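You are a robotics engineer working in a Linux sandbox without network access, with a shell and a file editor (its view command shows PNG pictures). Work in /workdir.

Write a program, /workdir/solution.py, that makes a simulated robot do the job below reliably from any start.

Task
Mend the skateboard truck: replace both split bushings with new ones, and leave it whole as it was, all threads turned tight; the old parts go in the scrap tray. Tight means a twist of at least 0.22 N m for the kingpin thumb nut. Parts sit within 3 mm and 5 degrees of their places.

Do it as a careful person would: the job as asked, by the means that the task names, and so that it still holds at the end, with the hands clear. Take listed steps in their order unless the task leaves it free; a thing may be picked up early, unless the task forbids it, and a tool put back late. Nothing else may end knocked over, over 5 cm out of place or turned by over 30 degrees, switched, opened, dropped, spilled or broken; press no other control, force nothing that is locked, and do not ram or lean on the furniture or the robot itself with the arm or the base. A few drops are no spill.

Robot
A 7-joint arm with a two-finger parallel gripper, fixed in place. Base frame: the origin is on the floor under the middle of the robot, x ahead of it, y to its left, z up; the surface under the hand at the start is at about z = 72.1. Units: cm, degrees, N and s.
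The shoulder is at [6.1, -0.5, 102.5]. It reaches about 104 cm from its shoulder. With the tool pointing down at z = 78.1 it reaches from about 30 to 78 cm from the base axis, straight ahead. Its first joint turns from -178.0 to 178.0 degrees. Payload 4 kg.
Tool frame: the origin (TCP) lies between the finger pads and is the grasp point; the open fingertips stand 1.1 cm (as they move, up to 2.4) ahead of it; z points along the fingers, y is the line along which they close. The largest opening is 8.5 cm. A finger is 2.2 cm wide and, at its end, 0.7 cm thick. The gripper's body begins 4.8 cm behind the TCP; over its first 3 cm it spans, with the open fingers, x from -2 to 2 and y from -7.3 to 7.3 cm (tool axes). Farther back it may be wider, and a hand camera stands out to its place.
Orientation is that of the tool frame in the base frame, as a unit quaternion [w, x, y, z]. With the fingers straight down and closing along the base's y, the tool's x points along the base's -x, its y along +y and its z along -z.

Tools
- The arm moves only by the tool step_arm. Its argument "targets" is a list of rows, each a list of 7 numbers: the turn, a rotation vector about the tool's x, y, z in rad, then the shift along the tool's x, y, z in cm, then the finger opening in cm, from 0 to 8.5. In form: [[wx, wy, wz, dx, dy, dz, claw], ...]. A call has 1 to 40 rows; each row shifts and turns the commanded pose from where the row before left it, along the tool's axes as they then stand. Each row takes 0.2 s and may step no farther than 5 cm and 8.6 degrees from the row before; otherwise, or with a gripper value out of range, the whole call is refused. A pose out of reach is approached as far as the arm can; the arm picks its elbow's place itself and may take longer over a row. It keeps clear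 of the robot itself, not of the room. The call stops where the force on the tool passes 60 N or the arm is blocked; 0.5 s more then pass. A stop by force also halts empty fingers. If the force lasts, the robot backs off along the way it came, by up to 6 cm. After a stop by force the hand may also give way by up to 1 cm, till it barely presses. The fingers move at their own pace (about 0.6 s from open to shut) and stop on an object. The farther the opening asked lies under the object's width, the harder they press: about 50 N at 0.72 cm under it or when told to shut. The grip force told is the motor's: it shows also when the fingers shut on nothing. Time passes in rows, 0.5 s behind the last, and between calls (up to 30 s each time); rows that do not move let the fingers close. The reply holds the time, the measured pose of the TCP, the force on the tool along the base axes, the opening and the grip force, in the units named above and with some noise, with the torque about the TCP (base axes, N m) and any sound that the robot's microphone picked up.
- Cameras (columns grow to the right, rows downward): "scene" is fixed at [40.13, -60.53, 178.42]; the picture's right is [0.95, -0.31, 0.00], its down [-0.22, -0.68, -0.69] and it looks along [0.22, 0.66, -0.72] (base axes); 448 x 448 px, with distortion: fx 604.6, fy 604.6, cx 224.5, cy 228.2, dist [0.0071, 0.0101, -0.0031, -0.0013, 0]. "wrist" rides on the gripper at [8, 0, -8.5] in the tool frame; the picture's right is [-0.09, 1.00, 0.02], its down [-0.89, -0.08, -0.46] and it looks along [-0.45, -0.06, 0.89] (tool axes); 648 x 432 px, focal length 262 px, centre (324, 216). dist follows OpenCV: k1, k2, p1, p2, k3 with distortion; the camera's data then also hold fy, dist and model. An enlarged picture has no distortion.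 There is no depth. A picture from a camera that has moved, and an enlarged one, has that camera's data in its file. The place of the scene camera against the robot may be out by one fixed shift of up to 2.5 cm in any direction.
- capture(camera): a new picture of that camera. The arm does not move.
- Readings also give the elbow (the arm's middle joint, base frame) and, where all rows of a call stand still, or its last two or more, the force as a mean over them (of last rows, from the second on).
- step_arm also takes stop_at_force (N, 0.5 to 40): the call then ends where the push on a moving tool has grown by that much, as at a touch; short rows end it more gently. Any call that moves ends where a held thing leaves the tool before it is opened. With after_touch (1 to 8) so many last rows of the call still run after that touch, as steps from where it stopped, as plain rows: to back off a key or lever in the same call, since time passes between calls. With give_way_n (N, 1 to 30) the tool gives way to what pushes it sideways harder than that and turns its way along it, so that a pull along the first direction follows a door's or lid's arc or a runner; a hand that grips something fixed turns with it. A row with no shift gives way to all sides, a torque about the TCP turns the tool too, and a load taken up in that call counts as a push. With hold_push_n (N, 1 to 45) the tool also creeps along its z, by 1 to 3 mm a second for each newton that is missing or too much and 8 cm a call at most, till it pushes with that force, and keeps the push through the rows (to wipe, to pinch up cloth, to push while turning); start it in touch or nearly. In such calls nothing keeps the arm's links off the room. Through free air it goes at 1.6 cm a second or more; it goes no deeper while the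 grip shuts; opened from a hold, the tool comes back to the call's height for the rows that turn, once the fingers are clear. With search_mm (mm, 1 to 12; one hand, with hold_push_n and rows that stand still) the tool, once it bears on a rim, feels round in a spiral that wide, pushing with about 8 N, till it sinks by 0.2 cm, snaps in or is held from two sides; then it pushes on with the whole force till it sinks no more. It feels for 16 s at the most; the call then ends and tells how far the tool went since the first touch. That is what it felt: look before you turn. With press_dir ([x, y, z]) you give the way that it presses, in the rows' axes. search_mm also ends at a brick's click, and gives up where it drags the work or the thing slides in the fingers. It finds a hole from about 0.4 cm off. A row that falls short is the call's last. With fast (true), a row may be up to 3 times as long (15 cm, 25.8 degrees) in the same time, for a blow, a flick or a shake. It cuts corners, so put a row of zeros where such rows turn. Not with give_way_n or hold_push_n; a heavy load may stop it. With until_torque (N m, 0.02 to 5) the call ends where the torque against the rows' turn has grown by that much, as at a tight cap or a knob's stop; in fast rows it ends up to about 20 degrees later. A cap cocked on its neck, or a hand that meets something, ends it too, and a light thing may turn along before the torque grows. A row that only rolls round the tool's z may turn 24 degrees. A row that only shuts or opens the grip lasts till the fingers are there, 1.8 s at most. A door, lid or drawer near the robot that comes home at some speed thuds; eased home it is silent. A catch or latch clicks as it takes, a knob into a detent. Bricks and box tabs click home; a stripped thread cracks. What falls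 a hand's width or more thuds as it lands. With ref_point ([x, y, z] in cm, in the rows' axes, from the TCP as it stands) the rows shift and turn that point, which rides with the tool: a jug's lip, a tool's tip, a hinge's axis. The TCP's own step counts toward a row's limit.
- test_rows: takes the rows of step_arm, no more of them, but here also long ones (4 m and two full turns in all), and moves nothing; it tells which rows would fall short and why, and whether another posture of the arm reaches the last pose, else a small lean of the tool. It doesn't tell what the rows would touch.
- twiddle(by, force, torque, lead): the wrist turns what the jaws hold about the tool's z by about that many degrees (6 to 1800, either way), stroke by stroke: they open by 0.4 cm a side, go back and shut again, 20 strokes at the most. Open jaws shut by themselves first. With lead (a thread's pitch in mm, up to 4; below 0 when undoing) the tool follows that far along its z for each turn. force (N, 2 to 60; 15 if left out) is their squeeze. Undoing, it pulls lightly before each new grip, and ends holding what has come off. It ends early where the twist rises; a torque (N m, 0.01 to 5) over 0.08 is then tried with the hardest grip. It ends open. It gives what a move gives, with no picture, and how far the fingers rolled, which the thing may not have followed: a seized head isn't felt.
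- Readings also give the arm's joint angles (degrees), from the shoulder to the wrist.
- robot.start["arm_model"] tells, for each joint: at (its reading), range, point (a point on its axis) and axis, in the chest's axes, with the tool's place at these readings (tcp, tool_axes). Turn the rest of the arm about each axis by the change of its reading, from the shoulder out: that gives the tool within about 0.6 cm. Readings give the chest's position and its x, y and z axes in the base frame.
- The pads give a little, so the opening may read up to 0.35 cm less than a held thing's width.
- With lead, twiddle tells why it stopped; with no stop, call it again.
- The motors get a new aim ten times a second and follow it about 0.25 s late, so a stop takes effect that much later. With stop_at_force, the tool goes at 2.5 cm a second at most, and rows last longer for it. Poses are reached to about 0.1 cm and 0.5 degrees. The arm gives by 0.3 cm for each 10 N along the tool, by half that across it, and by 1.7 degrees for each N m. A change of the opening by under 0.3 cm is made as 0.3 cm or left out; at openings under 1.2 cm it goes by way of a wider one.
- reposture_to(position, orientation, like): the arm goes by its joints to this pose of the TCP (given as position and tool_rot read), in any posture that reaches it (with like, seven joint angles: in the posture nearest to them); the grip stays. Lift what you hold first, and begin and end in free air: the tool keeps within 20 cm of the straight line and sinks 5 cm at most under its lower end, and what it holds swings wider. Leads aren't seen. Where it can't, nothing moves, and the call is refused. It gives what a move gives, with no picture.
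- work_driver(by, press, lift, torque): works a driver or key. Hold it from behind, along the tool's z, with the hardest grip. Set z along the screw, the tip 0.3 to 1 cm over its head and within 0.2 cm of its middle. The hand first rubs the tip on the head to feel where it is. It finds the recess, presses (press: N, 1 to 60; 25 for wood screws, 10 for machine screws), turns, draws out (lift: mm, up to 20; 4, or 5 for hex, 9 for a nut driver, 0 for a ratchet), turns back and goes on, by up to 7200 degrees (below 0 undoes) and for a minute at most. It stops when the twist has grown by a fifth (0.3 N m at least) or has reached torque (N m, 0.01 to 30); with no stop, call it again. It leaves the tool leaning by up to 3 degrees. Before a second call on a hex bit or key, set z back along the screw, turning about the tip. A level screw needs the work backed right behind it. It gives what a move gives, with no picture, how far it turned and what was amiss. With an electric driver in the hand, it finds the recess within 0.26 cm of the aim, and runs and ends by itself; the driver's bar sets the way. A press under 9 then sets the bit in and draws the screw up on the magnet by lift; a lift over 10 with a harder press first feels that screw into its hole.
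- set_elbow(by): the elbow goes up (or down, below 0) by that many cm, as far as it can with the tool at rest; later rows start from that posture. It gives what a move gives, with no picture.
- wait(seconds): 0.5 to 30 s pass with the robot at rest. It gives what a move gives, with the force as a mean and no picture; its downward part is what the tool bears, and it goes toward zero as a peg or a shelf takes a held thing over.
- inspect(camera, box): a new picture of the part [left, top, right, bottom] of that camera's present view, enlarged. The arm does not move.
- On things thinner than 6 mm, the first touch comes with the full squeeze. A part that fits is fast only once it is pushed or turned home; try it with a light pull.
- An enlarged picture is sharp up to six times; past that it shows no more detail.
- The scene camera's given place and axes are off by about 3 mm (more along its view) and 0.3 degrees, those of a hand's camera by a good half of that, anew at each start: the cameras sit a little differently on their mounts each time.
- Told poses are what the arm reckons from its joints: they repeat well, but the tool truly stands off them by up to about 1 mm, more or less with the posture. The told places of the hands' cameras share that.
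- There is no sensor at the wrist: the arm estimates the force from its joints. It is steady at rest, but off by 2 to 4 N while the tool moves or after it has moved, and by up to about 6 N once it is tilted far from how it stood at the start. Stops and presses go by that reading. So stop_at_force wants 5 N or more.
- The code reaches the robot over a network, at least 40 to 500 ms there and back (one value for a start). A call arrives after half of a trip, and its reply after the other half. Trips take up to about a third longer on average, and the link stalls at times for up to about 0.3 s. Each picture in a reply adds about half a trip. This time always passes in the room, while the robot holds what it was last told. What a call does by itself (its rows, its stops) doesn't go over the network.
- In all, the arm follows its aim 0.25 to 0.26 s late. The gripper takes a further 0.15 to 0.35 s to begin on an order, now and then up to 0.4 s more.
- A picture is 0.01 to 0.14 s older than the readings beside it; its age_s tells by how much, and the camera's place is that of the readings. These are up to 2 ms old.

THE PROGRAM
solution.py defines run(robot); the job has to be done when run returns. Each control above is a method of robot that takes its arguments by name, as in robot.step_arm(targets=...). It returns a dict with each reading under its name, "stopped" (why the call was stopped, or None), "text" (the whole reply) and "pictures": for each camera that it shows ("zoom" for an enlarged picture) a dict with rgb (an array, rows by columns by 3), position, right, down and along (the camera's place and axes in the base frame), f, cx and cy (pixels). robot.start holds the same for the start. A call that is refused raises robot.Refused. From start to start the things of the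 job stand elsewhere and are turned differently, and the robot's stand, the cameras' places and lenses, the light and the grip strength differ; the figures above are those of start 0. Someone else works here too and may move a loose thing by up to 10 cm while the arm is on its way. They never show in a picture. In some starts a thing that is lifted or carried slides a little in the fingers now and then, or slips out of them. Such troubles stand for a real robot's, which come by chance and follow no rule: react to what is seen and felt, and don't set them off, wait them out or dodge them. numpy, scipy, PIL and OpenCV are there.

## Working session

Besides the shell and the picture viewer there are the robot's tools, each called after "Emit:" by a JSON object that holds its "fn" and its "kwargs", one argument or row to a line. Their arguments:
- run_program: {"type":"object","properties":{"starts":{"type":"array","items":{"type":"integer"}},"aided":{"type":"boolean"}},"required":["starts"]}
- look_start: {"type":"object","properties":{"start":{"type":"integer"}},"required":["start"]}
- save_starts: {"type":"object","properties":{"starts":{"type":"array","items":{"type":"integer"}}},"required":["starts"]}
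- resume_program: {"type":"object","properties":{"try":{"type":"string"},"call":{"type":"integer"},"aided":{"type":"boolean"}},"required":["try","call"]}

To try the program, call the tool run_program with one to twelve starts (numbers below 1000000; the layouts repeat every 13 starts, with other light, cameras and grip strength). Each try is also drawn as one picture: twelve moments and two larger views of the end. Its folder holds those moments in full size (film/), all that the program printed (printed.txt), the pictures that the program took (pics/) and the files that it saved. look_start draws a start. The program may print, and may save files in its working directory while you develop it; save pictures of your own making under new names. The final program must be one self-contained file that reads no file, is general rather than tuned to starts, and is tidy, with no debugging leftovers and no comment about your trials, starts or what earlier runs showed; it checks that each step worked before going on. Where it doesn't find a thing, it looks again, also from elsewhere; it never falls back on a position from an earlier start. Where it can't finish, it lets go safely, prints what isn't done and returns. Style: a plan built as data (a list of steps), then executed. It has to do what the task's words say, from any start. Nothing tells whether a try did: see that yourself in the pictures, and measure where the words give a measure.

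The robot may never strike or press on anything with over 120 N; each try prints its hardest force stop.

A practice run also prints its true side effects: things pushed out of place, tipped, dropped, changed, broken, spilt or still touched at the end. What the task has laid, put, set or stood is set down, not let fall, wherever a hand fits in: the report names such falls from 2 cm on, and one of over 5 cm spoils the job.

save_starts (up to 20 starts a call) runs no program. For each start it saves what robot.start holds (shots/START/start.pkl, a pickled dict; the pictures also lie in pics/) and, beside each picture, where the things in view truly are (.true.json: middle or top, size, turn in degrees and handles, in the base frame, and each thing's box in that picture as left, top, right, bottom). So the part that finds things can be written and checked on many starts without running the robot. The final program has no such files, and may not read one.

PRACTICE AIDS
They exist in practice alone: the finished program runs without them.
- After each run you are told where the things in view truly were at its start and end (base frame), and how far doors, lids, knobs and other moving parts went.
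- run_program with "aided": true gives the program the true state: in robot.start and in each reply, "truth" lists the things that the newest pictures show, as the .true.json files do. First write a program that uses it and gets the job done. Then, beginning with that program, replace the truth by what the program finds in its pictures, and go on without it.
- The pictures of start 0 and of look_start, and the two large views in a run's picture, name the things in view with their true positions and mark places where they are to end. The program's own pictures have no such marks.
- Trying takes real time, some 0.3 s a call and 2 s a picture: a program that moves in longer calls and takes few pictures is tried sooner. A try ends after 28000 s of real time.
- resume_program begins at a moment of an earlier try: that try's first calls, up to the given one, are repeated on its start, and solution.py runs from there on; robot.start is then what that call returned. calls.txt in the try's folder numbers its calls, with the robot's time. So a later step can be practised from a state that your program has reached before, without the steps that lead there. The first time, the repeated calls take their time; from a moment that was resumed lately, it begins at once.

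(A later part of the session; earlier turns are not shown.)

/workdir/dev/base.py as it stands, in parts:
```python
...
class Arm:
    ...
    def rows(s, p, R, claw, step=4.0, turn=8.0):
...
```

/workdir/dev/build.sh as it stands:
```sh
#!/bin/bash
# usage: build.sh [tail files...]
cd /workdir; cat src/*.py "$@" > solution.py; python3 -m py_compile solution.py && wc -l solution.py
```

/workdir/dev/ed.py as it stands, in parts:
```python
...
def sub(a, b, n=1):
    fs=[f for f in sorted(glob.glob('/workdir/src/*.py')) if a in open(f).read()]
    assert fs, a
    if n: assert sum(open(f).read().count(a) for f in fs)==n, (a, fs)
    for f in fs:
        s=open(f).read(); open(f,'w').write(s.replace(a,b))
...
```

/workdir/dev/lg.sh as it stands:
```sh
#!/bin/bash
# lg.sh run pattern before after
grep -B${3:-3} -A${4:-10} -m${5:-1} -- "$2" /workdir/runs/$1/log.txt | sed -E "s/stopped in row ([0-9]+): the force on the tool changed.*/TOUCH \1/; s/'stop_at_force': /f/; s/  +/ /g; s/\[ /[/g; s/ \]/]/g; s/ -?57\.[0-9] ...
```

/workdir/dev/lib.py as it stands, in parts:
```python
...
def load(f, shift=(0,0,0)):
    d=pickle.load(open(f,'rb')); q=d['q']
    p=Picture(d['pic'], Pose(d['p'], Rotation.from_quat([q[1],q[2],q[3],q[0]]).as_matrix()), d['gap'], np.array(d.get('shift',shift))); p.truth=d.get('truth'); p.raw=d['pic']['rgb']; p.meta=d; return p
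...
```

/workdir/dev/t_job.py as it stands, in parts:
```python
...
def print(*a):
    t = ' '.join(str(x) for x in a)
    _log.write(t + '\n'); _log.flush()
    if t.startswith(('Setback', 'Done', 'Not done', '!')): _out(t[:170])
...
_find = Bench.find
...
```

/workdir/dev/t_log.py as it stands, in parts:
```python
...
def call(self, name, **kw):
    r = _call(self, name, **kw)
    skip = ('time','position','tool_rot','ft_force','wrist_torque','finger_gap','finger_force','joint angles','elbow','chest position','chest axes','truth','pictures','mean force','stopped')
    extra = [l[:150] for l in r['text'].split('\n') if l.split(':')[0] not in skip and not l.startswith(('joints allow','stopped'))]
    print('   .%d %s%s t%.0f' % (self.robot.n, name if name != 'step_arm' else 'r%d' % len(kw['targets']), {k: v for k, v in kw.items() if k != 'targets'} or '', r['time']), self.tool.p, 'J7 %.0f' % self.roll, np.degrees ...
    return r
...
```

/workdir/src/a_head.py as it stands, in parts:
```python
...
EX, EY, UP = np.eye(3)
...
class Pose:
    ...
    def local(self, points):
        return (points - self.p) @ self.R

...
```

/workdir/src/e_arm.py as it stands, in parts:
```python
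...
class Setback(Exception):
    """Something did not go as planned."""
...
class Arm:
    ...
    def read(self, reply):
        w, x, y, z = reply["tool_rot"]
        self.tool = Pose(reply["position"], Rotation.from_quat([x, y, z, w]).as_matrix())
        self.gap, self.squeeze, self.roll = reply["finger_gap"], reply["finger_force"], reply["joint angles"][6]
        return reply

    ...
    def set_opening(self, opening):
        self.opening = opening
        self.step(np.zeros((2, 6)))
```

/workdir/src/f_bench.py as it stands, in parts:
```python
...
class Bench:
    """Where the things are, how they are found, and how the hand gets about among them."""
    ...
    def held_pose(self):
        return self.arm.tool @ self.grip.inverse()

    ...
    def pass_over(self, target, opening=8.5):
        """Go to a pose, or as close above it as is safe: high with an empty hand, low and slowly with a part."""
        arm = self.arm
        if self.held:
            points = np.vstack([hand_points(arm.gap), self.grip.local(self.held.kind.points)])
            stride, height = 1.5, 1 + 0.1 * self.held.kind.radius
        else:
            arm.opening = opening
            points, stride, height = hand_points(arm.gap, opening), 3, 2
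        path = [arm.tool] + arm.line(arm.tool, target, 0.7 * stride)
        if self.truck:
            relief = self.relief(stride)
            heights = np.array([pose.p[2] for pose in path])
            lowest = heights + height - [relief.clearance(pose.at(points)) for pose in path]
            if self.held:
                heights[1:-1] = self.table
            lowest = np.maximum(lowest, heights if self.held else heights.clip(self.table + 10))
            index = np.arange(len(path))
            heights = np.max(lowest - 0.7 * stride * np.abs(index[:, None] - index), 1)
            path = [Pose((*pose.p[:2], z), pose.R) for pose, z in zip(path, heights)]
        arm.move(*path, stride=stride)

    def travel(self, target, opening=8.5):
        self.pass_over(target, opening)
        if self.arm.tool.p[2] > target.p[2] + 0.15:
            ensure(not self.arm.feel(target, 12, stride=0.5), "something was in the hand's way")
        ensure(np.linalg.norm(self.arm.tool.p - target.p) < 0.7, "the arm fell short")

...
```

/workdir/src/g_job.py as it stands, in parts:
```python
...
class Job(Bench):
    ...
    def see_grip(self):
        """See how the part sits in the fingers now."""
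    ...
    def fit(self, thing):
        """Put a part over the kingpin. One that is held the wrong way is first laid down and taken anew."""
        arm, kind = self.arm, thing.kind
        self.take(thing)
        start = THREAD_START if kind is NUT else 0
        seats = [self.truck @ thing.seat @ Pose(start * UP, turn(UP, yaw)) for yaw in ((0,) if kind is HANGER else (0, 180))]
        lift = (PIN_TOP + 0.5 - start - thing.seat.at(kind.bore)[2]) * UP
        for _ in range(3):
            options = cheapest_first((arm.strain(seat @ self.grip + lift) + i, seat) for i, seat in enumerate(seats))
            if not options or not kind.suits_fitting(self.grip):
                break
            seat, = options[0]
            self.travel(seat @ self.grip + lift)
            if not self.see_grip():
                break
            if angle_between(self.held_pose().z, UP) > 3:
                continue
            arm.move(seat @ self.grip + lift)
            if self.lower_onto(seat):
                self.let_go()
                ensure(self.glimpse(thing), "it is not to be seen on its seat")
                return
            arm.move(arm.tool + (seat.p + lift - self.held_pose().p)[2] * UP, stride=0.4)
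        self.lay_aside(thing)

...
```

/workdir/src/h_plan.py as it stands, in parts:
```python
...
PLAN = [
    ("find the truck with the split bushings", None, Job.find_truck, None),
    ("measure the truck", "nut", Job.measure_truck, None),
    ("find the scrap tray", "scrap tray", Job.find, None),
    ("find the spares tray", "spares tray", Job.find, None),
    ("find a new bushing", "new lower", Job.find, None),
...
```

```bash
cd /workdir && W=170 dev/lg.sh 021_start5 "^STEP fit the new upper" 0 68
```

```text
STEP fit the new upper bushing call 151
 .152 r23 t537 [54.26 12.81 81.99] J7 26 [-10.6 -10.4] F [1.1, -1.5, 0.9] gap 3.95 0.1 
 .153 r10{f12} t540 [54.3 12.8 77.6] J7 25 [-10.4 -10.9] F [-0.9, -1.3, 2.3] gap 3.95 0.1 
 M glimpse NEW_BUSHING [154] 0.80 [53.45 12.06 73.2] yaw 0.0 z [-0.2 -0.2] | truck [-14.71 14.9 -7.06] yaw 6.5 z [-0.1 -0.3] | err [0.05 0.06 -0.] y-82.0 t0
 .155 r2 t541 [54.27 12.9 77.63] J7 26 [-10.3 -9.9] F [-0.4, -1.1, 1.3] gap 3.95 0.0 
 .156 r13{f10} t544 [53.79 12.55 75.39] J7 25 [-10.2 -10.4] F [0.1, 0.4, 1.9] gap 3.95 0.0 
 .157 r2 t546 [53.88 12.58 75.42] J7 25 [-10.2 -10.2] F [0.1, -0.2, 1.9] gap 2.39 41.1 
 .158 r5{f40} t548 [53.83 12.55 76.4] J7 25 [-10.2 -10.2] F [0.6, 0.2, -0.6] gap 2.39 41.1 
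 M see_grip NEW_BUSHING [159] 0.83 [53.35 12.02 74.16] yaw 135.0 z [-0.1 -0.2] | hand [0.04 -0.73 2.24] yaw -89.9 z [-0.1 14.6 -55.4] | err [0.05 0.02 -0.04] y-82.0 t0
 .160 r36 t556 [43.41 -20.63 77.1] J7 -24 [1.7 14.6] F [-2.1, 1.7, 2.1] gap 2.39 41.0 
 M see_grip NEW_BUSHING [161] 0.89 [43.46 -19.87 74.86] yaw -6.8 z [-0.3 -0.2] | hand [0.05 -0.75 2.25] yaw -90.0 z [-0.3 14.5 -55.4] | err [-0.04 0.03 0.06] y136.0 t0
 .162 r3 t558 [43.37 -20.67 76.18] J7 -23 [1.7 14.6] F [-2.9, 0.3, 2.5] gap 2.39 40.9 
 .163 r16{f7} t560 [43.37 -20.69 75.] J7 -22 [1.7 14.6] F [-1.2, 0.9, 2.5] gap 2.39 41.2 TOUCH 10
 .164 r2 t562 [43.38 -20.7 75.] J7 -23 [1.5 15.] F [-1.0, 0.6, 1.4] gap 3.88 0.1 
 .165 r4 t563 [43.34 -21.27 77.22] J7 -24 [1.6 14.9] F [-1.0, 2.7, 0.4] gap 3.88 0.1 
 M glimpse NEW_BUSHING [166] 0.89 [43.48 -19.92 72.77] yaw -0.0 z [-0.1 0.] | truck [-21. -18. -7.49] yaw 6.5 z [-0.1 0.] | err [-0.02 -0.02 -0.03] y136.0 t0
 .167 r6 t566 [43.53 -19.86 82.03] J7 -34 [0.2 -0.1] F [-1.0, -1.2, 0.6] gap 3.88 0.0 
 .168 r11{f12} t569 [43.41 -19.93 77.12] J7 -30 [0.2 -0.1] F [0.9, -0.4, 1.6] gap 3.88 0.2 
 M glimpse NEW_BUSHING [169] 0.86 [43.51 -19.95 72.79] yaw 0.0 z [-0.1 0.] | truck [-20.96 -18.03 -7.47] yaw 6.5 z [-0.1 -0.] | err [0.01 -0.05 -0.01] y136.0 t0
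 .170 r2 t570 [43.47 -19.94 77.14] J7 -31 [-0.2 -0.3] F [1.0, -0.2, 1.2] gap 3.88 0.2 
 .171 r14{f10} t574 [43.49 -19.94 74.65] J7 -29 [-0.2 0.2] F [-0.5, 0.9, 2.6] gap 3.88 0.1 
 .172 r2 t576 [43.48 -19.97 74.69] J7 -28 [0.1 0.2] F [0.1, 0.4, 1.2] gap 2.36 41.2 
 .173 r5{f40} t577 [43.44 -19.98 75.66] J7 -29 [0.1 0.2] F [-2.0, 0.2, 1.5] gap 2.36 40.3 
 M see_grip NEW_BUSHING [174] 0.85 [43.45 -19.96 73.76] yaw -0.0 z [-0. 0.1] | hand [-0.01 -0.02 1.9] yaw -89.8 z [0.1 0.3] | err [-0.05 0.04 -0.04] y136.0 t0
 .175 r31 t584 [66.32 -4.37 88.85] J7 -74 [0. 0.2] F [-1.3, -0.6, 2.1] gap 2.36 40.6 
 .176 r3{f12} t586 [66.45 -4.5 88.17] J7 -74 [0.3 0.2] F [0.0, -0.2, 2.0] gap 2.36 40.7 
 M see_grip NEW_BUSHING [177] 0.84 [66.42 -4.49 86.29] yaw -6.8 z [0. -0.] | hand [0.03 -0.01 1.88] yaw -89.9 z [0.2 0.2] | err [-0.08 0.01 -0.01] y129.0 t0
 .178 r2 t587 [66.38 -4.41 88.17] J7 -74 [0.3 0.2] F [-0.4, -0.3, 1.8] gap 2.36 40.5 
 .179 r21{f8} t592 [66.41 -4.42 84.91] J7 -73 [0.3 0.2] F [-0.8, 0.4, 1.8] gap 2.36 41.1 TOUCH 21
 .180 r2 t593 [66.41 -4.42 84.91] J7 -73 [0.3 0.2] F [-0.8, 0.7, 1.7] gap 3.95 0.0 
 .181 r6 t595 [66.39 -4.44 88.21] J7 -74 [0.3 0.2] F [-0.2, -0.6, 1.1] gap 3.95 0.1 
 M glimpse NEW_BUSHING [182] 0.85 [66.44 -4.36 82.98] yaw -6.5 z [-0. -0.] | truck [0.05 0.06 2.72] yaw 0.0 z [-0. -0.] | err [0.04 0.04 -0.02] y129.0 t0
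STEP set the thumb nut on the thread call 182
 .183 r18 t600 [43.93 -25.25 81.99] J7 -19 [0.4 0.5] F [0.1, 2.3, 0.5] gap 4.83 0.0 
 .184 r11{f12} t603 [43.86 -25.08 77.39] J7 -16 [0.1 0.3] F [0.2, 0.6, 2.5] gap 4.83 0.1 
 M glimpse NUT [185] 0.91 [43.92 -25.11 73.01] yaw 58.1 z [-0.1 -0.4] | truck [-19.98 -23.11 -7.25] yaw 64.6 z [-0.1 -0.4] | err [0.02 0.09 0.01] y-104.0 t0
 .186 r2 t604 [43.88 -25.09 77.43] J7 -16 [0.1 0.3] F [-0.1, 0.5, 2.6] gap 4.83 0.0 
 .187 r16{f10} t608 [43.97 -25.12 74.59] J7 -14 [0.4 0.5] F [0.3, 0.1, 1.7] gap 4.83 0.0 
 .188 r2 t610 [43.98 -25.12 74.61] J7 -14 [0.4 0.5] F [0.4, 0.2, 1.7] gap 3.19 41.9 
 .189 r5{f40} t611 [43.9 -25.13 75.61] J7 -15 [0.4 0.5] F [0.3, 1.0, 0.0] gap 3.19 41.6 
 M see_grip NUT [190] 0.89 [43.9 -25.12 74.01] yaw 57.9 z [-0.1 -0.3] | hand [-0. 0. 1.6] yaw -89.8 z [0.4 0.1] | err [0. 0.08 0.01] y-104.0 t0
 .191 r36 t620 [66.31 -4.33 88.85] J7 -73 [0.5 0.1] F [0.4, -1.3, 2.4] gap 3.08 41.5 
 .192 r3{f12} t621 [66.47 -4.64 88.72] J7 -73 [0.7 -0.1] F [-2.9, -0.6, 11.0] gap 3.08 41.4 
 M see_grip NUT [193] 0.19 [66.23 -4.94 87.12] yaw 31.8 z [-0.2 1.3] | hand [0.21 0.3 1.6] yaw -89.3 z [0.3 1.2] | err [-0.27 -0.24 0.92] y-112.0 t19
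 M see_grip NUT [193] 0.88 [66.51 -4.63 86.17] yaw 49.6 z [-4. -18.8 54.] | hand [0.05 0.84 2.41] yaw -90.1 z [-1.3 -19.2 -54.] | err [0.01 0.07 -0.03] y-112.0 t19
 .194 r40 t631 [44.69 -24.64 76.14] J7 117 [1.6 17.2] F [-2.4, -0.1, -0.6] gap 3.08 42.0 
 .195 r4 t632 [43.72 -25.54 76.89] J7 125 [1.5 17.6] F [-1.2, 0.4, -0.5] gap 3.08 42.1 
 M see_grip NUT [196] 0.86 [43.79 -24.75 74.44] yaw -128.9 z [1.8 0.6] | hand [0.07 0.83 2.44] yaw -90.0 z [-1.4 -18.4 -54.2] | err [-0.01 -0.05 -0.06] y69.0 t2
 .197 r32 t640 [43.99 -24.22 76.71] J7 -37 [-1.9 -17.6] F [0.2, -0.1, 2.3] gap 3.08 42.1 
 .198 r16{f7} t642 [43.98 -24.22 75.5] J7 -36 [-1.9 -17.6] F [-0.2, 0.0, 3.4] gap 3.08 42.1 TOUCH 9
 .199 r2 t644 [43.99 -24.21 75.5] J7 -36 [-1.9 -17.6] F [-0.2, -0.1, 3.3] gap 4.79 0.1 
 .200 r4 t645 [44.03 -23.56 77.38] J7 -38 [-1.9 -17.6] F [1.2, 0.0, 1.7] gap 4.79 0.1 
 M glimpse NUT [201] 0.86 [43.9 -25. 73.01] yaw 51.1 z [-0.4 -0.3] | truck [-20.01 -23. -7.25] yaw 57.6 z [-0.3 -0.3] | err [-0. 0. 0.01] y-111.0 t0
 .202 r6 t648 [43.93 -25.04 82.13] J7 -30 [0.3 0.7] F [0.2, 0.5, 0.7] gap 4.79 0.0 
 .203 r11{f12} t650 [43.82 -25.04 77.36] J7 -26 [0.4 0.2] F [-1.0, 0.1, 3.2] gap 4.79 0.2 
 M glimpse NUT [204] 0.91 [43.92 -25. 73.] yaw 51.0 z [-0.3 -0.2] | truck [-19.99 -23. -7.25] yaw 57.5 z [-0.3 -0.3] | err [0.02 -0. 0.] y-111.0 t0
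 .205 r2 t652 [43.94 -24.96 77.39] J7 -26 [0.4 0.2] F [-1.3, -0.3, 3.2] gap 4.79 0.0 
 .206 r16{f10} t656 [43.94 -24.97 74.56] J7 -25 [0. 0.] F [-0.5, -0.4, 3.1] gap 4.79 0.3 
 .207 r2 t658 [43.95 -24.97 74.57] J7 -25 [0.2 -0.] F [-1.1, -0.4, 3.1] gap 3.12 41.6 
 .208 r5{f40} t660 [43.91 -24.96 75.53] J7 -25 [0.1 -0.1] F [0.3, -1.8, 0.5] gap 3.12 41.6 
 M see_grip NUT [209] 0.89 [43.9 -24.98 73.97] yaw -19.8 z [-0.2 -0.2] | hand [0.01 0.03 1.56] yaw -91.2 z [-0.1 -0.3] | err [0. 0.02 -0.03] y-112.0 t0
 .210 r34 t667 [66.34 -4.33 88.68] J7 -71 [-0.3 -0.1] F [-0.7, -0.8, 1.7] gap 3.08 42.3 
 .211 r3{f12} t669 [66.39 -4.32 88.36] J7 -71 [-0.4 -0.1] F [-2.8, 1.4, 6.8] gap 3.08 41.9 
 M see_grip NUT [212] 0.18 [66.09 -4.81 86.81] yaw 30.8 z [2.1 1.9] | hand [0.18 0.47 1.58] yaw -89.3 z [1.4 2.] | err [-0.31 -0.41 1.21] y-112.0 t0
 M see_grip NUT [212] 0.88 [66.37 -4.39 85.53] yaw 49.6 z [-0.2 -0.3] | hand [0.02 0.09 2.83] yaw -90.1 z [-0.5 -0.5] | err [-0.03 0.01 -0.07] y-112.0 t0
 .213 r2 t672 [66.4 -4.33 89.11] J7 -71 [-0. -0.5] F [0.3, 0.5, 1.5] gap 3.08 41.8 
 .214 r8{f8} t674 [66.38 -4.32 88.38] J7 -70 [-0.2 -0.5] F [-0.1, 0.6, 1.7] gap 3.08 42.0 TOUCH 8
 .215 r2 t676 [66.42 -4.38 88.47] J7 -70 [-0. -0.5] F [-0.3, 0.1, 1.1] gap 4.79 0.1 
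 .216 r3 t677 [66.42 -4.34 89.95] J7 -71 [-0.2 -0.5] F [-0.1, -1.0, 0.5] gap 4.79 0.0 
```

```bash
cd /workdir && W=170 dev/lg.sh 021_start11 "^STEP lift off" 0 70
```

```text
STEP lift off the hanger and lay it aside call 84
 .85 r23 t314 [56.77 -8.9 89.96] J7 -59 [0.7 -8.1] F [0.2, 0.1, 0.6] gap 4.95 0.1 
 .86 r6{f12} t316 [56.85 -9.14 87.96] J7 -58 [0.5 -8.1] F [-0.8, 0.5, 1.4] gap 4.95 0.0 
 M glimpse HANGER [87] 0.69 [65.36 -6.77 82.48] yaw 5.2 z [0.2 0.1] | truck [0.02 3.25 2.53] yaw 0.1 z [0.2 0.1] | err [-0.04 1.03 0.18] y-85.0 t0
 .88 r2 t318 [56.95 -9.01 87.88] J7 -58 [0.5 -8.1] F [0.1, 0.7, -1.2] gap 4.95 0.1 
 .89 r23{f10} t323 [57.03 -9.61 83.55] J7 -57 [0.5 -8.1] F [-0.8, 1.0, 1.8] gap 4.95 0.0 
 .90 r2 t325 [57.02 -9.61 83.56] J7 -56 [0.5 -8.1] F [0.6, -0.5, 1.9] gap 3.6 89.1 
 .91 r15{f40} t329 [57.02 -9.67 87.48] J7 -58 [0.6 -8.2] F [0.0, -0.9, -4.3] gap 3.6 89.2 
 M see_grip HANGER [92] 0.76 [65.4 -6.84 86.42] yaw 5.3 z [0.2 -0.1] | hand [-8.61 -2.05 1.04] yaw -89.8 z [-0.1 -8.3 -56.7] | err [-0.1 1.06 0.22] y-85.0 t0
 .93 r22 t330 [56.19 -11.19 89.72] J7 -47 [-0.6 -7.3] F [-0.6, 0.7, -1.4] gap 0.0 43.8 stopped in row 5: the held thing left the tool; the commanded pose is now the measu
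Setback (lift off the hanger and lay it aside): stopped in row 5: the held thing left the tool; the commanded pose is now the measured one
 .94 r5 t332 [56.9 -9.12 89.9] J7 -59 [0.8 -8.] F [1.0, 0.3, 0.5] gap 5.04 0.8 
 .95 r5{f12} t334 [56.88 -9.04 87.94] J7 -59 [0.7 -7.8] F [0.6, 0.0, 0.7] gap 5.04 0.2 
 M glimpse HANGER [96] 0.25 [66.42 -8.13 82.48] yaw -25.9 z [-0.9 -0.1] | truck [0.96 1.8 2.53] yaw -31.0 z [-0.9 0.] | err [8.12 -19.63 8.38] y89.0 t146
 .97 r16 t339 [63.05 -3.72 99.26] J7 7 [24.1 -2.6] F [-0.6, -0.3, -0.2] gap 8.52 0.0 
 .99 r6 t367 [56.56 -4.89 100.19] J7 -6 [23.5 -5.9] F [0.7, 0.0, 1.5] gap 8.52 0.1 
 .101 r8 t369 [53.59 -16.46 100.27] J7 19 [23.4 -6.] F [1.6, 0.4, 0.7] gap 8.52 0.1 
 M sightings HANGER [102, 100] 0.10 [57.28 -12.76 82.43] yaw 35.6 z [12.5 -15.4 53.8] | truck [-8.56 -1.99 2.48] yaw 30.5 z [11.1 -16.4 53.8] | err [-1.02 -24.26 8.33] y8
 .103 r6 t374 [57.44 -11.75 100.14] J7 -2 [22.4 -9.] F [0.3, -2.0, 2.5] gap 8.52 0.1 
 .105 r8 t377 [53.05 -22.94 100.18] J7 21 [22.6 -8.9] F [0.3, 0.5, 1.1] gap 8.52 0.0 
 M sightings HANGER [106, 104] 0.11 [57.81 -19.05 83.03] yaw 101.8 z [19.4 2.7 53.8] | truck [-8.6 -8.3 3.08] yaw 96.7 z [19.6 0.9 53.8] | err [-0.49 -30.55 8.93] y89.0 t
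 .107 r15 t384 [67.46 -1.77 94.48] J7 3 [23.9 -3.7] F [-1.2, 0.1, 0.9] gap 8.52 0.1 
 .109 r8 t386 [65.6 -13.66 94.55] J7 20 [23.9 -3.7] F [0.3, -0.6, 0.8] gap 8.52 0.1 
 M sightings HANGER [110, 108] 0.22 [67.51 -9.92 77.14] yaw -88.0 z [52.7 2.2 22.4] | truck [1.88 -0.08 -2.81] yaw -93.2 z [52.7 -2.6 22.4] | err [9.21 -21.42 3.04] y89.0
 .111 r9 t392 [56.09 -4.46 99.24] J7 4 [24. -3.5] F [-0.1, 0.3, 0.6] gap 8.52 0.1 
 .113 r7 t417 [64.45 -2.59 94.29] J7 1 [23.9 -4.2] F [0.2, 1.0, 0.9] gap 8.52 0.1 
 .115 r8 t419 [62.27 -14.51 94.34] J7 20 [23.5 -4.4] F [-0.3, 1.1, 1.4] gap 8.52 0.1 
 M sightings HANGER [116, 114] 0.21 [64.92 -10.52 76.14] yaw -85.5 z [-39.6 -1.7 -41.3] | truck [-0.75 -0.45 -3.81] yaw -90.6 z [-39.6 1.8 -41.3] | err [6.62 -22.02 2.04]
 .117 r8 t425 [66.2 -4.46 99.93] J7 0 [23.7 -4.9] F [0.8, -1.1, 1.6] gap 8.52 0.1 
 .119 r8 t427 [63.77 -16.22 100.09] J7 17 [23.7 -4.8] F [-0.1, -0.1, -0.1] gap 8.52 0.0 
 M sightings HANGER [120, 118] 0.17 [66.37 -13.11 82.21] yaw -168.2 z [-6.7 20.7 53.] | truck [0.46 -3.16 2.26] yaw -173.3 z [-4.9 21.2 53.] | err [8.07 -24.61 8.11] y89.
 .121 r11 t433 [68.36 -0.23 94.17] J7 1 [24.2 -3.5] F [-0.1, -1.4, 1.8] gap 8.52 0.1 
 .123 r8 t436 [66.77 -12.18 94.27] J7 19 [24.2 -3.] F [-0.3, 0.7, -0.6] gap 8.52 0.1 
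 M sightings HANGER [124, 122] 0.19 [68.03 -8.82 77.36] yaw -60.2 z [42.8 24.3 29.3] | truck [2.5 0.96 -2.59] yaw -65.3 z [44.8 20.4 29.3] | err [9.73 -20.32 3.26] y89.0 
 .125 r15 t442 [60.59 13.73 99.33] J7 3 [23.5 5.] F [-0.1, -1.0, 0.4] gap 8.52 0.1 
 .127 r7 t465 [54.87 18.54 94.26] J7 -9 [24. 5.] F [-0.9, -0.3, 2.0] gap 8.52 0.1 
 .129 r8 t467 [57.39 6.69 94.24] J7 15 [23.5 5.] F [-0.5, -1.1, 0.4] gap 8.52 0.1 
 M sightings HANGER [130, 128] 0.62 [58.25 10.44 74.56] yaw -0.5 z [-0.3 -32.4 -47.2] | truck [-5.51 21.03 -5.39] yaw -5.6 z [-3.2 -32.3 -47.2] | err [-0.05 -1.06 0.46] y
 .131 r10 t474 [57.6 20.55 86.06] J7 5 [14. 4.8] F [1.2, -0.6, -0.5] gap 8.52 0.1 
 M glimpse NEW_BUSHING [132] 0.00 [56.2 19.69 72.88] yaw -0.0 z [0. 0.6] | truck [-6.73 30.43 -7.07] yaw -5.2 z [0.1 0.6] | err [0.6 -2.31 0.08] y39.0 t0
 .133 r5 t475 [55.62 20.06 89.86] J7 6 [22.8 8.7] F [0.4, -0.1, 0.5] gap 8.52 0.0 
 .135 r6 t478 [56.79 17.89 82.96] J7 13 [13.4 5.9] F [0.2, -0.2, -1.3] gap 8.52 0.0 
 .137 r8 t481 [51.82 28.9 82.95] J7 -3 [13.5 6.1] F [0.1, -0.4, 0.1] gap 8.52 0.0 
 M sightings NEW_BUSHING [138, 136] 0.78 [55.62 21.94 72.85] yaw -0.0 z [0. 0.3] | truck [-7.11 32.72 -7.1] yaw -5.1 z [0.1 0.3] | err [0.02 -0.06 0.05] y39.0 t0
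 .139 r10 t484 [60.29 17.04 85.69] J7 6 [23.3 6.8] F [1.1, -0.1, 1.3] gap 8.52 0.0 
 M glimpse NEW_BUSHING [140] 0.00 [64.01 17.45 72.83] yaw -0.0 z [-0.1 0.5] | truck [0.85 27.49 -7.11] yaw -5.1 z [-0.1 0.5] | err [8.41 -4.55 0.03] y39.0 t0
 .141 r5 t486 [60.48 17.48 90.08] J7 4 [23.5 6.6] F [1.5, 0.9, -0.6] gap 8.52 0.0 
 .143 r7 t489 [59.01 22.38 82.87] J7 10 [12.9 7.] F [-0.3, 2.0, 0.6] gap 8.52 0.1 
 .145 r8 t491 [53.42 33.04 82.94] J7 -4 [13.5 6.7] F [-0.5, 0.2, -1.3] gap 8.52 0.1 
 M sightings NEW_BUSHING [146, 144] 0.77 [57.67 26.28 72.82] yaw -0.0 z [-0.1 0.3] | truck [-4.68 36.85 -7.13] yaw -5.1 z [-0.1 0.3] | err [-0.03 -0.02 0.02] y67.0 t0
 .147 r14 t495 [74.51 19.57 84.52] J7 5 [23.1 6.1] F [-0.3, 0.0, -0.4] gap 8.52 0.0 
 M glimpse SCRAP_TRAY [148] 0.79 [77.01 18.16 71.72] yaw 60.9 z [-0. 0.] | truck [13.86 27.03 -8.23] yaw 55.7 z [-0. 0.] | err [0.01 -0.04 -1.48] y-119.0 t0
 .149 r9 t498 [60.71 18.66 84.8] J7 4 [14.3 4.7] F [0.2, -0.3, 1.6] gap 8.52 0.0 
 M glimpse SPARES_TRAY [150] 0.12 [60.47 16.35 71.71] yaw -75.0 z [0. -0.] | truck [-2.78 26.72 -8.23] yaw -80.1 z [0. -0.] | err [5.07 -8.85 -0.59] y-49.0 t0
 .151 r8 t501 [59.14 18.95 97.05] J7 1 [22.9 7.2] F [0.7, -1.4, -0.4] gap 8.52 0.0 
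 .153 r7 t504 [55.52 20.8 89.05] J7 12 [21.9 10.8] F [-1.1, 1.2, -0.2] gap 8.52 0.1 
 .155 r8 t506 [49.99 31.52 89.06] J7 -7 [21.6 11.] F [0.7, -0.1, 0.8] gap 8.52 0.1 
 M sightings SPARES_TRAY [156, 154] 0.73 [55.42 25.11 71.72] yaw -48.9 z [0. 0.] | truck [-7.02 35.89 -8.23] yaw -54.1 z [0. 0.] | err [0.02 -0.09 -0.58] y-49.0 t0
STEP scrap the lower split bushing call 156
 .157 r24 t512 [65.66 -10.09 88.79] J7 -58 [-0.3 0.3] F [0.6, -0.1, 0.6] gap 3.96 0.1 
 .158 r3{f12} t514 [65.64 -9.95 87.94] J7 -58 [-0.2 -0.2] F [-0.3, -0.6, 1.7] gap 3.96 0.0 
 M glimpse OLD_BUSHING [159] 0.80 [65.67 -10.07 80.78] yaw 5.1 z [-0. 0.] | truck [0.04 -0.06 0.83] yaw -0.0 z [-0. 0.] | err [-0.03 -0.07 0.18] y-85.0 t0
 .160 r2 t515 [65.66 -10. 87.98] J7 -58 [0.4 -0.2] F [-1.0, 1.8, 0.7] gap 3.96 0.0 
 .161 r28{f10} t521 [65.65 -10.02 82.56] J7 -56 [0.2 0.2] F [-0.4, -0.3, 0.6] gap 3.96 0.0 
 .162 r2 t522 [65.65 -10.02 82.57] J7 -56 [0.2 0.2] F [-0.5, -0.3, 0.6] gap 2.28 71.1 
 .163 r19{f40} t527 [65.63 -10.02 87.81] J7 -58 [0.2 0.3] F [-0.4, 0.1, -1.6] gap 2.28 71.3 
 M see_grip OLD_BUSHING [164] 0.72 [65.64 -10.07 85.98] yaw 5.1 z [0.4 0.5] | hand [-0.02 0.04 1.83] yaw -89.9 z [0.7 0.7] | err [0.04 -0.07 0.08] y-85.0 t0
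 .165 r29 t534 [75.25 15.09 88.62] J7 34 [0.2 0.2] F [-1.5, 0.7, -1.0] gap 2.28 71.5 
 .166 r19{f12} t538 [75.22 15. 79.56] J7 35 [-0.4 -0.] F [-1.3, -0.4, 2.2] gap 2.28 71.0 
 M glimpse SCRAP_TRAY [167] 0.71 [77.04 18.22 71.72] yaw 61.0 z [-0. 0.] | truck [13.9 27.09 -8.23] yaw 55.9 z [-0. 0.] | err [0.04 0.02 -1.48] y-119.0 t0
 .168 r34{f7} t545 [75.35 15.11 74.61] J7 36 [0.1 0.] F [1.5, 0.6, 1.4] gap 2.28 71.6 TOUCH 30
```

View /workdir/runs/021_start11/film.png

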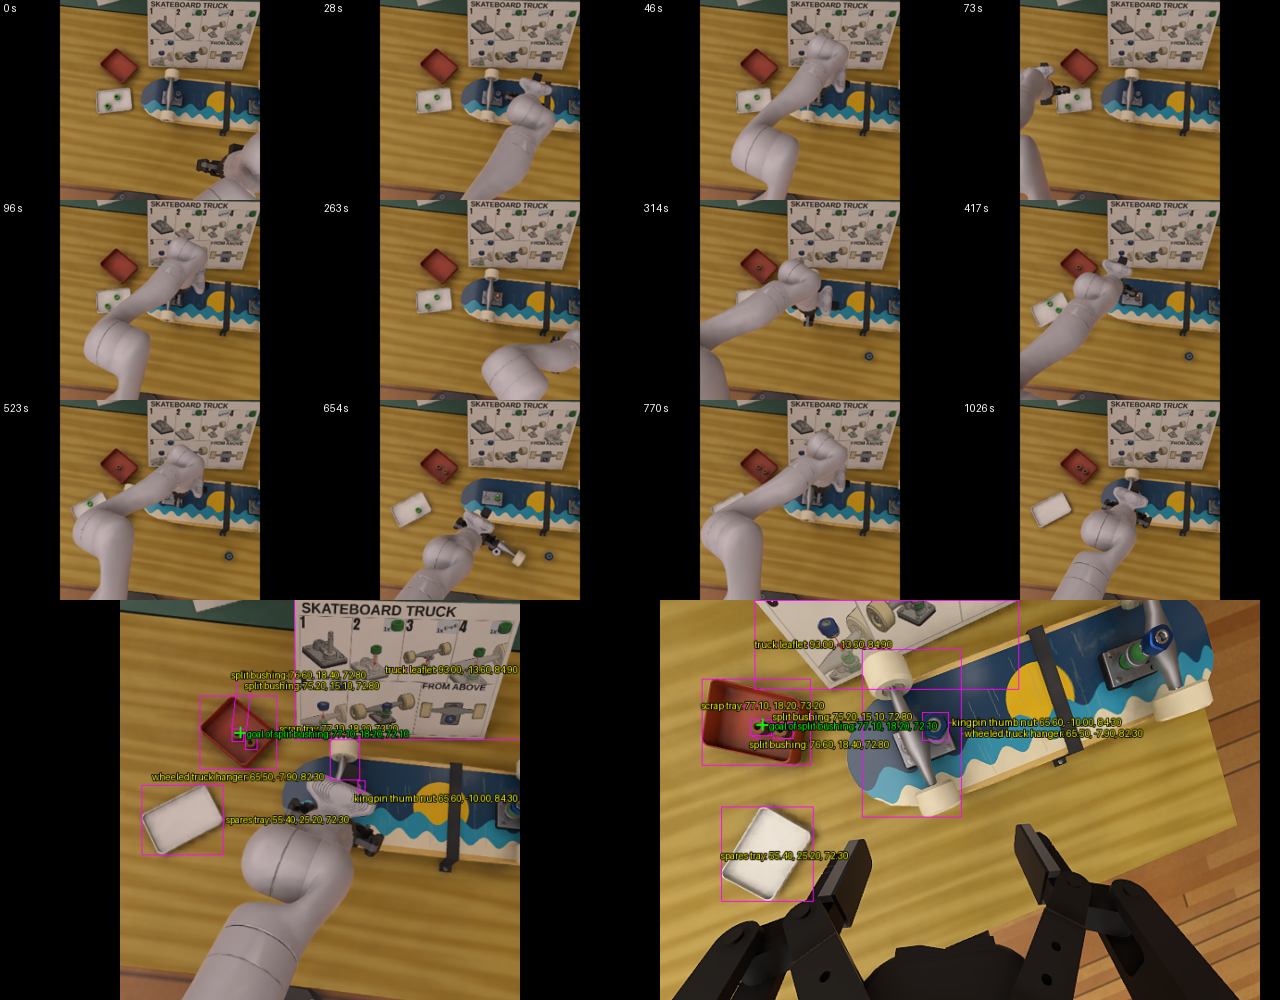

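```bash
cd /workdir && cat runs/021_start11/printed.txt; cat dev/lib.py | head -80; python3 - <<'E'
import pickle,glob
last=None
for f in sorted(glob.glob('/workdir/runs/021_start11/m*.pkl')):
    d=pickle.load(open(f,'rb'))
    t=[x for x in d['truth'] or [] if 'spares' in x['name']]
    if t and t[0]['centre']!=last:
        last=t[0]['centre']; print(f[-8:],t[0]['centre'],t[0]['yaw'])
    elif t: print(f[-8:-4],end=' ')
E
```

```text
Setback (lift off the hanger and lay it aside): stopped in row 5: the held thing left the tool; the commanded pose is now the measured one
Done: both bushings are replaced, the nut is tight and the old ones lie in the scrap tray.
import glob, pickle, json, time, sys
for _f in sorted(glob.glob('/workdir/src/*.py')): exec(compile(open(_f).read(), _f, 'exec'))
np.set_printoptions(precision=3, suppress=True, linewidth=200)
def load(f, shift=(0,0,0)):
    d=pickle.load(open(f,'rb')); q=d['q']
    p=Picture(d['pic'], Pose(d['p'], Rotation.from_quat([q[1],q[2],q[3],q[0]]).as_matrix()), d['gap'], np.array(d.get('shift',shift))); p.truth=d.get('truth'); p.raw=d['pic']['rgb']; p.meta=d; return p
def draw(pic, items, cover=(), sc=1):
    im=cv2.resize(np.ascontiguousarray(getattr(pic,'raw',pic.rgb)).astype(np.uint8),None,fx=sc,fy=sc,interpolation=cv2.INTER_CUBIC)
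    for shape,pose in items:
        P,T,_=pic.edges(shape,pose) or (np.zeros((0,3)),)*3
        for u,v in (pic.pixels(P)+.5)*sc-.5: cv2.circle(im,(int(round(u)),int(round(v))),1,(255,0,255),-1)
    return im
def save(tiles,cols,f='/tmp/a.png',sc=1):
    tiles=[cv2.resize(t,None,fx=sc,fy=sc,interpolation=cv2.INTER_AREA) for t in tiles]
    h=max(t.shape[0] for t in tiles); w=max(t.shape[1] for t in tiles)
    tiles=[np.pad(t,((0,h-t.shape[0]),(0,w-t.shape[1]),(0,0))) for t in tiles]
    tiles=tiles+[tiles[0]*0]*(-len(tiles)%cols)
    cv2.imwrite(f,np.vstack([np.hstack(tiles[k:k+cols]) for k in range(0,len(tiles),cols)])[...,::-1])
def show(pose): return '%s yaw %.1f tilt %s'%(pose.p, heading_of(pose.R[:,0]), np.degrees(pose.z[:2]).round(1))
def fit_dims(make, dims, obs, free, widths=(.1,.08,.06,.05,.04,.03,.03,.02,.02), cover=()):
    """obs: list of [pose, pictures, slack]; Gauss-Newton on the dims and the poses together"""
    for w in widths:
        S=make(**dims); Ss=[make(**dict(dims,**{k:dims[k]+.01})) for k in free]
        n=len(free)+6*len(obs); A=np.eye(n)*1.0; b=np.zeros(n)
        for oi,(pose,pics,slack) in enumerate(obs):
            k0=len(free)+6*oi; A[k0:k0+6,k0:k0+6]+=np.diag(1/np.r_[slack[:3],np.radians(slack[3:])]**2)
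            for pic in pics:
                P,T=S.edges(pose,pic,cover)
                if len(P)<20: continue
                ac,off,wt=pic.nearest_edges(P,T,w); q=pic.camera.local(P)
                sl=(np.c_[ac,-np.sum(ac*q[:,:2],1)/q[:,2]]*(pic.f/q[:,2:]))@pic.camera.R.T
                J=np.zeros((len(P),n)); J[:,k0:k0+6]=np.c_[sl,np.cross(P-pose.p,sl)]
                from scipy.spatial import cKDTree
                for k,S2 in enumerate(Ss):
                    P2=pose.at(np.vstack([s.edges(pose.local(pic.eye))[0] for s in S2.solids])); d,i=cKDTree(P2).query(P)
                    J[:,k]=np.where(d<.03,np.sum((P2[i]-P)*sl,1)/.01,0)
                W=wt/(1+2*w*pic.scale(pose.p))**2; A+=J.T@(W[:,None]*J); b+=J.T@(W*off)
        x=np.linalg.solve(A,b)
        for k,name in enumerate(free): dims[name]=round(float(dims[name]+x[k]),3)
        for oi,o in enumerate(obs):
            s=x[len(free)+6*oi:][:6]; o[0]=Pose(o[0].p+s[:3],Rotation.from_rotvec(s[3:]).as_matrix()@o[0].R)
    return dims
import os
def loadm(f, shift=None):
    """a picture of a run, by its m###.pkl"""
    d=pickle.load(open(f,'rb')); q=d['q']; n=int(os.path.basename(f)[1:-4])+d.get('offset',0)
    ms=sorted(glob.glob(os.path.dirname(f)+'/m[0-9]*.pkl')); g=sorted(glob.glob(os.path.dirname(f)+'/pics/*.png'))[ms.index(f)-len(ms):]
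    if d['pic'].get('rgb') is None: d['pic']['rgb']=cv2.imdecode(d['png'],1) if 'png' in d else cv2.imread(g[0])[...,::-1].copy()
    p=Picture(d['pic'], Pose(d['p'], Rotation.from_quat([q[1],q[2],q[3],q[0]]).as_matrix()), d['gap'], np.array(d['shift'] if shift is None else shift)); p.truth=d.get('truth'); p.raw=d['pic']['rgb']; p.meta=d; return p
def tagged(run, tag, shift=None):
    return [loadm(f,shift) for f in sorted(glob.glob(run+'/m*.pkl')) if pickle.load(open(f,'rb')).get('tag')==tag]
SETS=sorted(glob.glob('/workdir/runs/015_*')+['/workdir/runs/014_start1'],key=lambda s:int(s.split('start')[1]))
def true_truck(run):
    T=pickle.load(open(run+'/truth.pkl','rb')); nut=[t for t in T if 'thumb' in t['name']][0]['centre']; h=[t for t in T if 'hanger' in t['name']][0]
    return Pose([nut[0],nut[1],h['foot_top_z'][0]+.8],turn(UP,h['yaw']+90)),T
def fits(run):
    out=[]; f=open('/workdir/runs/%s/fits.pkl'%run,'rb')
    try:
        while True:
            w,k,ns,s,p,R=pickle.load(f); out.append((w,k,ns,s,Pose(p,R)))
    except EOFError: return out
def states(run):
    out=[]; f=open('/workdir/runs/%s/states.pkl'%run,'rb')
    try:
        while True: out.append(pickle.load(f))
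    except EOFError: return out
def pic(run,n): return loadm('/workdir/runs/%s/m%03d.pkl'%(run,n))
def drawW(p,kind,pose,sc=1):
    im=cv2.resize(np.ascontiguousarray(p.raw),None,fx=sc,fy=sc,interpolation=cv2.INTER_CUBIC)
    P,T,_=p.edges(kind,pose) or (np.zeros((0,3)),)*3
    if len(P):
        _,_,w=p.nearest_edges(P,T,.025)
        for (u,v),x in zip((p.pixels(P)+.5)*sc-.5,w): cv2.circle(im,(int(round(u)),int(round(v))),1,(int(255*(1-x)),int(255*x),0),-1)
    return im
m004.pkl [61.3, 16.7, 72.3] -71.0
m006 m008 m010 m012 m014 m016 m020 m022 m024 m026 m028 m030 m032 m034 m036 m038 m040 m042 m044 m047 m052 m056 m061 m072 m077 m080 m084 m087 m092 m096.pkl [55.4, 25.2, 72.3] -49.0
m098 m100 m108 m112 m114 m118 m122 m124 m126 m128 m130 m132 m134 m136 m138 m140 m142 m144 m146 m148 m150 m152 m154 m156 m159 m164 m167 m171 m174 m179 m182 m187 m190 m195 m209 m214 m217 m220 m223 m228 m231 m236 m239 m244 m247 m252 m263 m268 m271 m278 m282 m286 m290 m294 m296 m298 
```

```bash
cd /workdir && cat dev/ed.py; python3 - <<'E'
exec(open('/workdir/dev/ed.py').read())
sub("stride, height = 1.5, 1 + 0.1 * self.held.kind.radius", "stride, height = 1.5, 1.6 + 0.05 * self.held.kind.radius")
sub("""            self.travel(seat @ self.grip + lift)
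            if not self.see_grip():""", """            self.travel(seat @ self.grip + (lift + 1.2 * UP))
            if not self.see_grip():""")
E
cat > dev/t_drop.py <<'E'
# ---- forced drops, development only
_pass = Bench.pass_over
_drops = {}
_step_now = [None]
_carry2 = carry_out
def carry_out(job, text, *a):
    if not _drops:
        rng = np.random.default_rng(int(abs(np.sum(job.arm.robot.start['pictures']['wrist']['rgb'], dtype=np.int64))) + SALT)
        for i in rng.choice(DROP_STEPS, N_DROPS, replace=False): _drops[PLAN[i][0]] = rng.uniform(0, 1) ** 1.3
        _drops[None] = 0
    _step_now[0] = text
    return _carry2(job, text, *a)
def pass_over(self, target, opening=8.5):
    if self.held and _step_now[0] in _drops:
        share = _drops.pop(_step_now[0]); arm = self.arm; real = arm.step
        def step(rows, **o):
            arm.step = real
            k = min(max(int(share * len(rows)), 1), len(rows) - 3, 36)
            T = [[*map(float, r), float(arm.opening)] for r in rows[:k]] + [[*map(float, r), float(self.held.kind.opened)] for r in rows[k:k + 3]]
            arm.call('step_arm', targets=T)
            print('! DROP', _step_now[0], '%.2f' % share, self.truck.local(self.held_pose().p))
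            arm.set_opening(arm.opening)
            raise Setback('forced')
        arm.step = step
    return _pass(self, target, opening)
Bench.pass_over = pass_over
def find(self, thing):
    if self.arm.robot.n > 800: raise SystemExit('too many calls')
    try: return _find(self, thing)
    except Setback as e:
        if 'nowhere' in str(e):
            _lost.append(1)
            if len(_lost) > 1: print('! LOST'); raise SystemExit('lost')
        raise
_lost = []
Bench.find = find
SALT, N_DROPS, DROP_STEPS = 0, 3, list(range(6, 14))
E
dev/build.sh dev/t_log.py dev/t_job.py dev/t_drop.py
```

```text
import glob
def sub(a, b, n=1):
    fs=[f for f in sorted(glob.glob('/workdir/src/*.py')) if a in open(f).read()]
    assert fs, a
    if n: assert sum(open(f).read().count(a) for f in fs)==n, (a, fs)
    for f in fs:
        s=open(f).read(); open(f,'w').write(s.replace(a,b))
def swap(start, end, new):
    """replace from start up to (not including) end"""
    fs=[f for f in sorted(glob.glob('/workdir/src/*.py')) if start in open(f).read()]; assert len(fs)==1,(start,fs)
    s=open(fs[0]).read(); i=s.index(start); j=s.index(end,i+1) if end else len(s)
    open(fs[0],'w').write(s[:i]+new+s[j:])
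1326 solution.py
```

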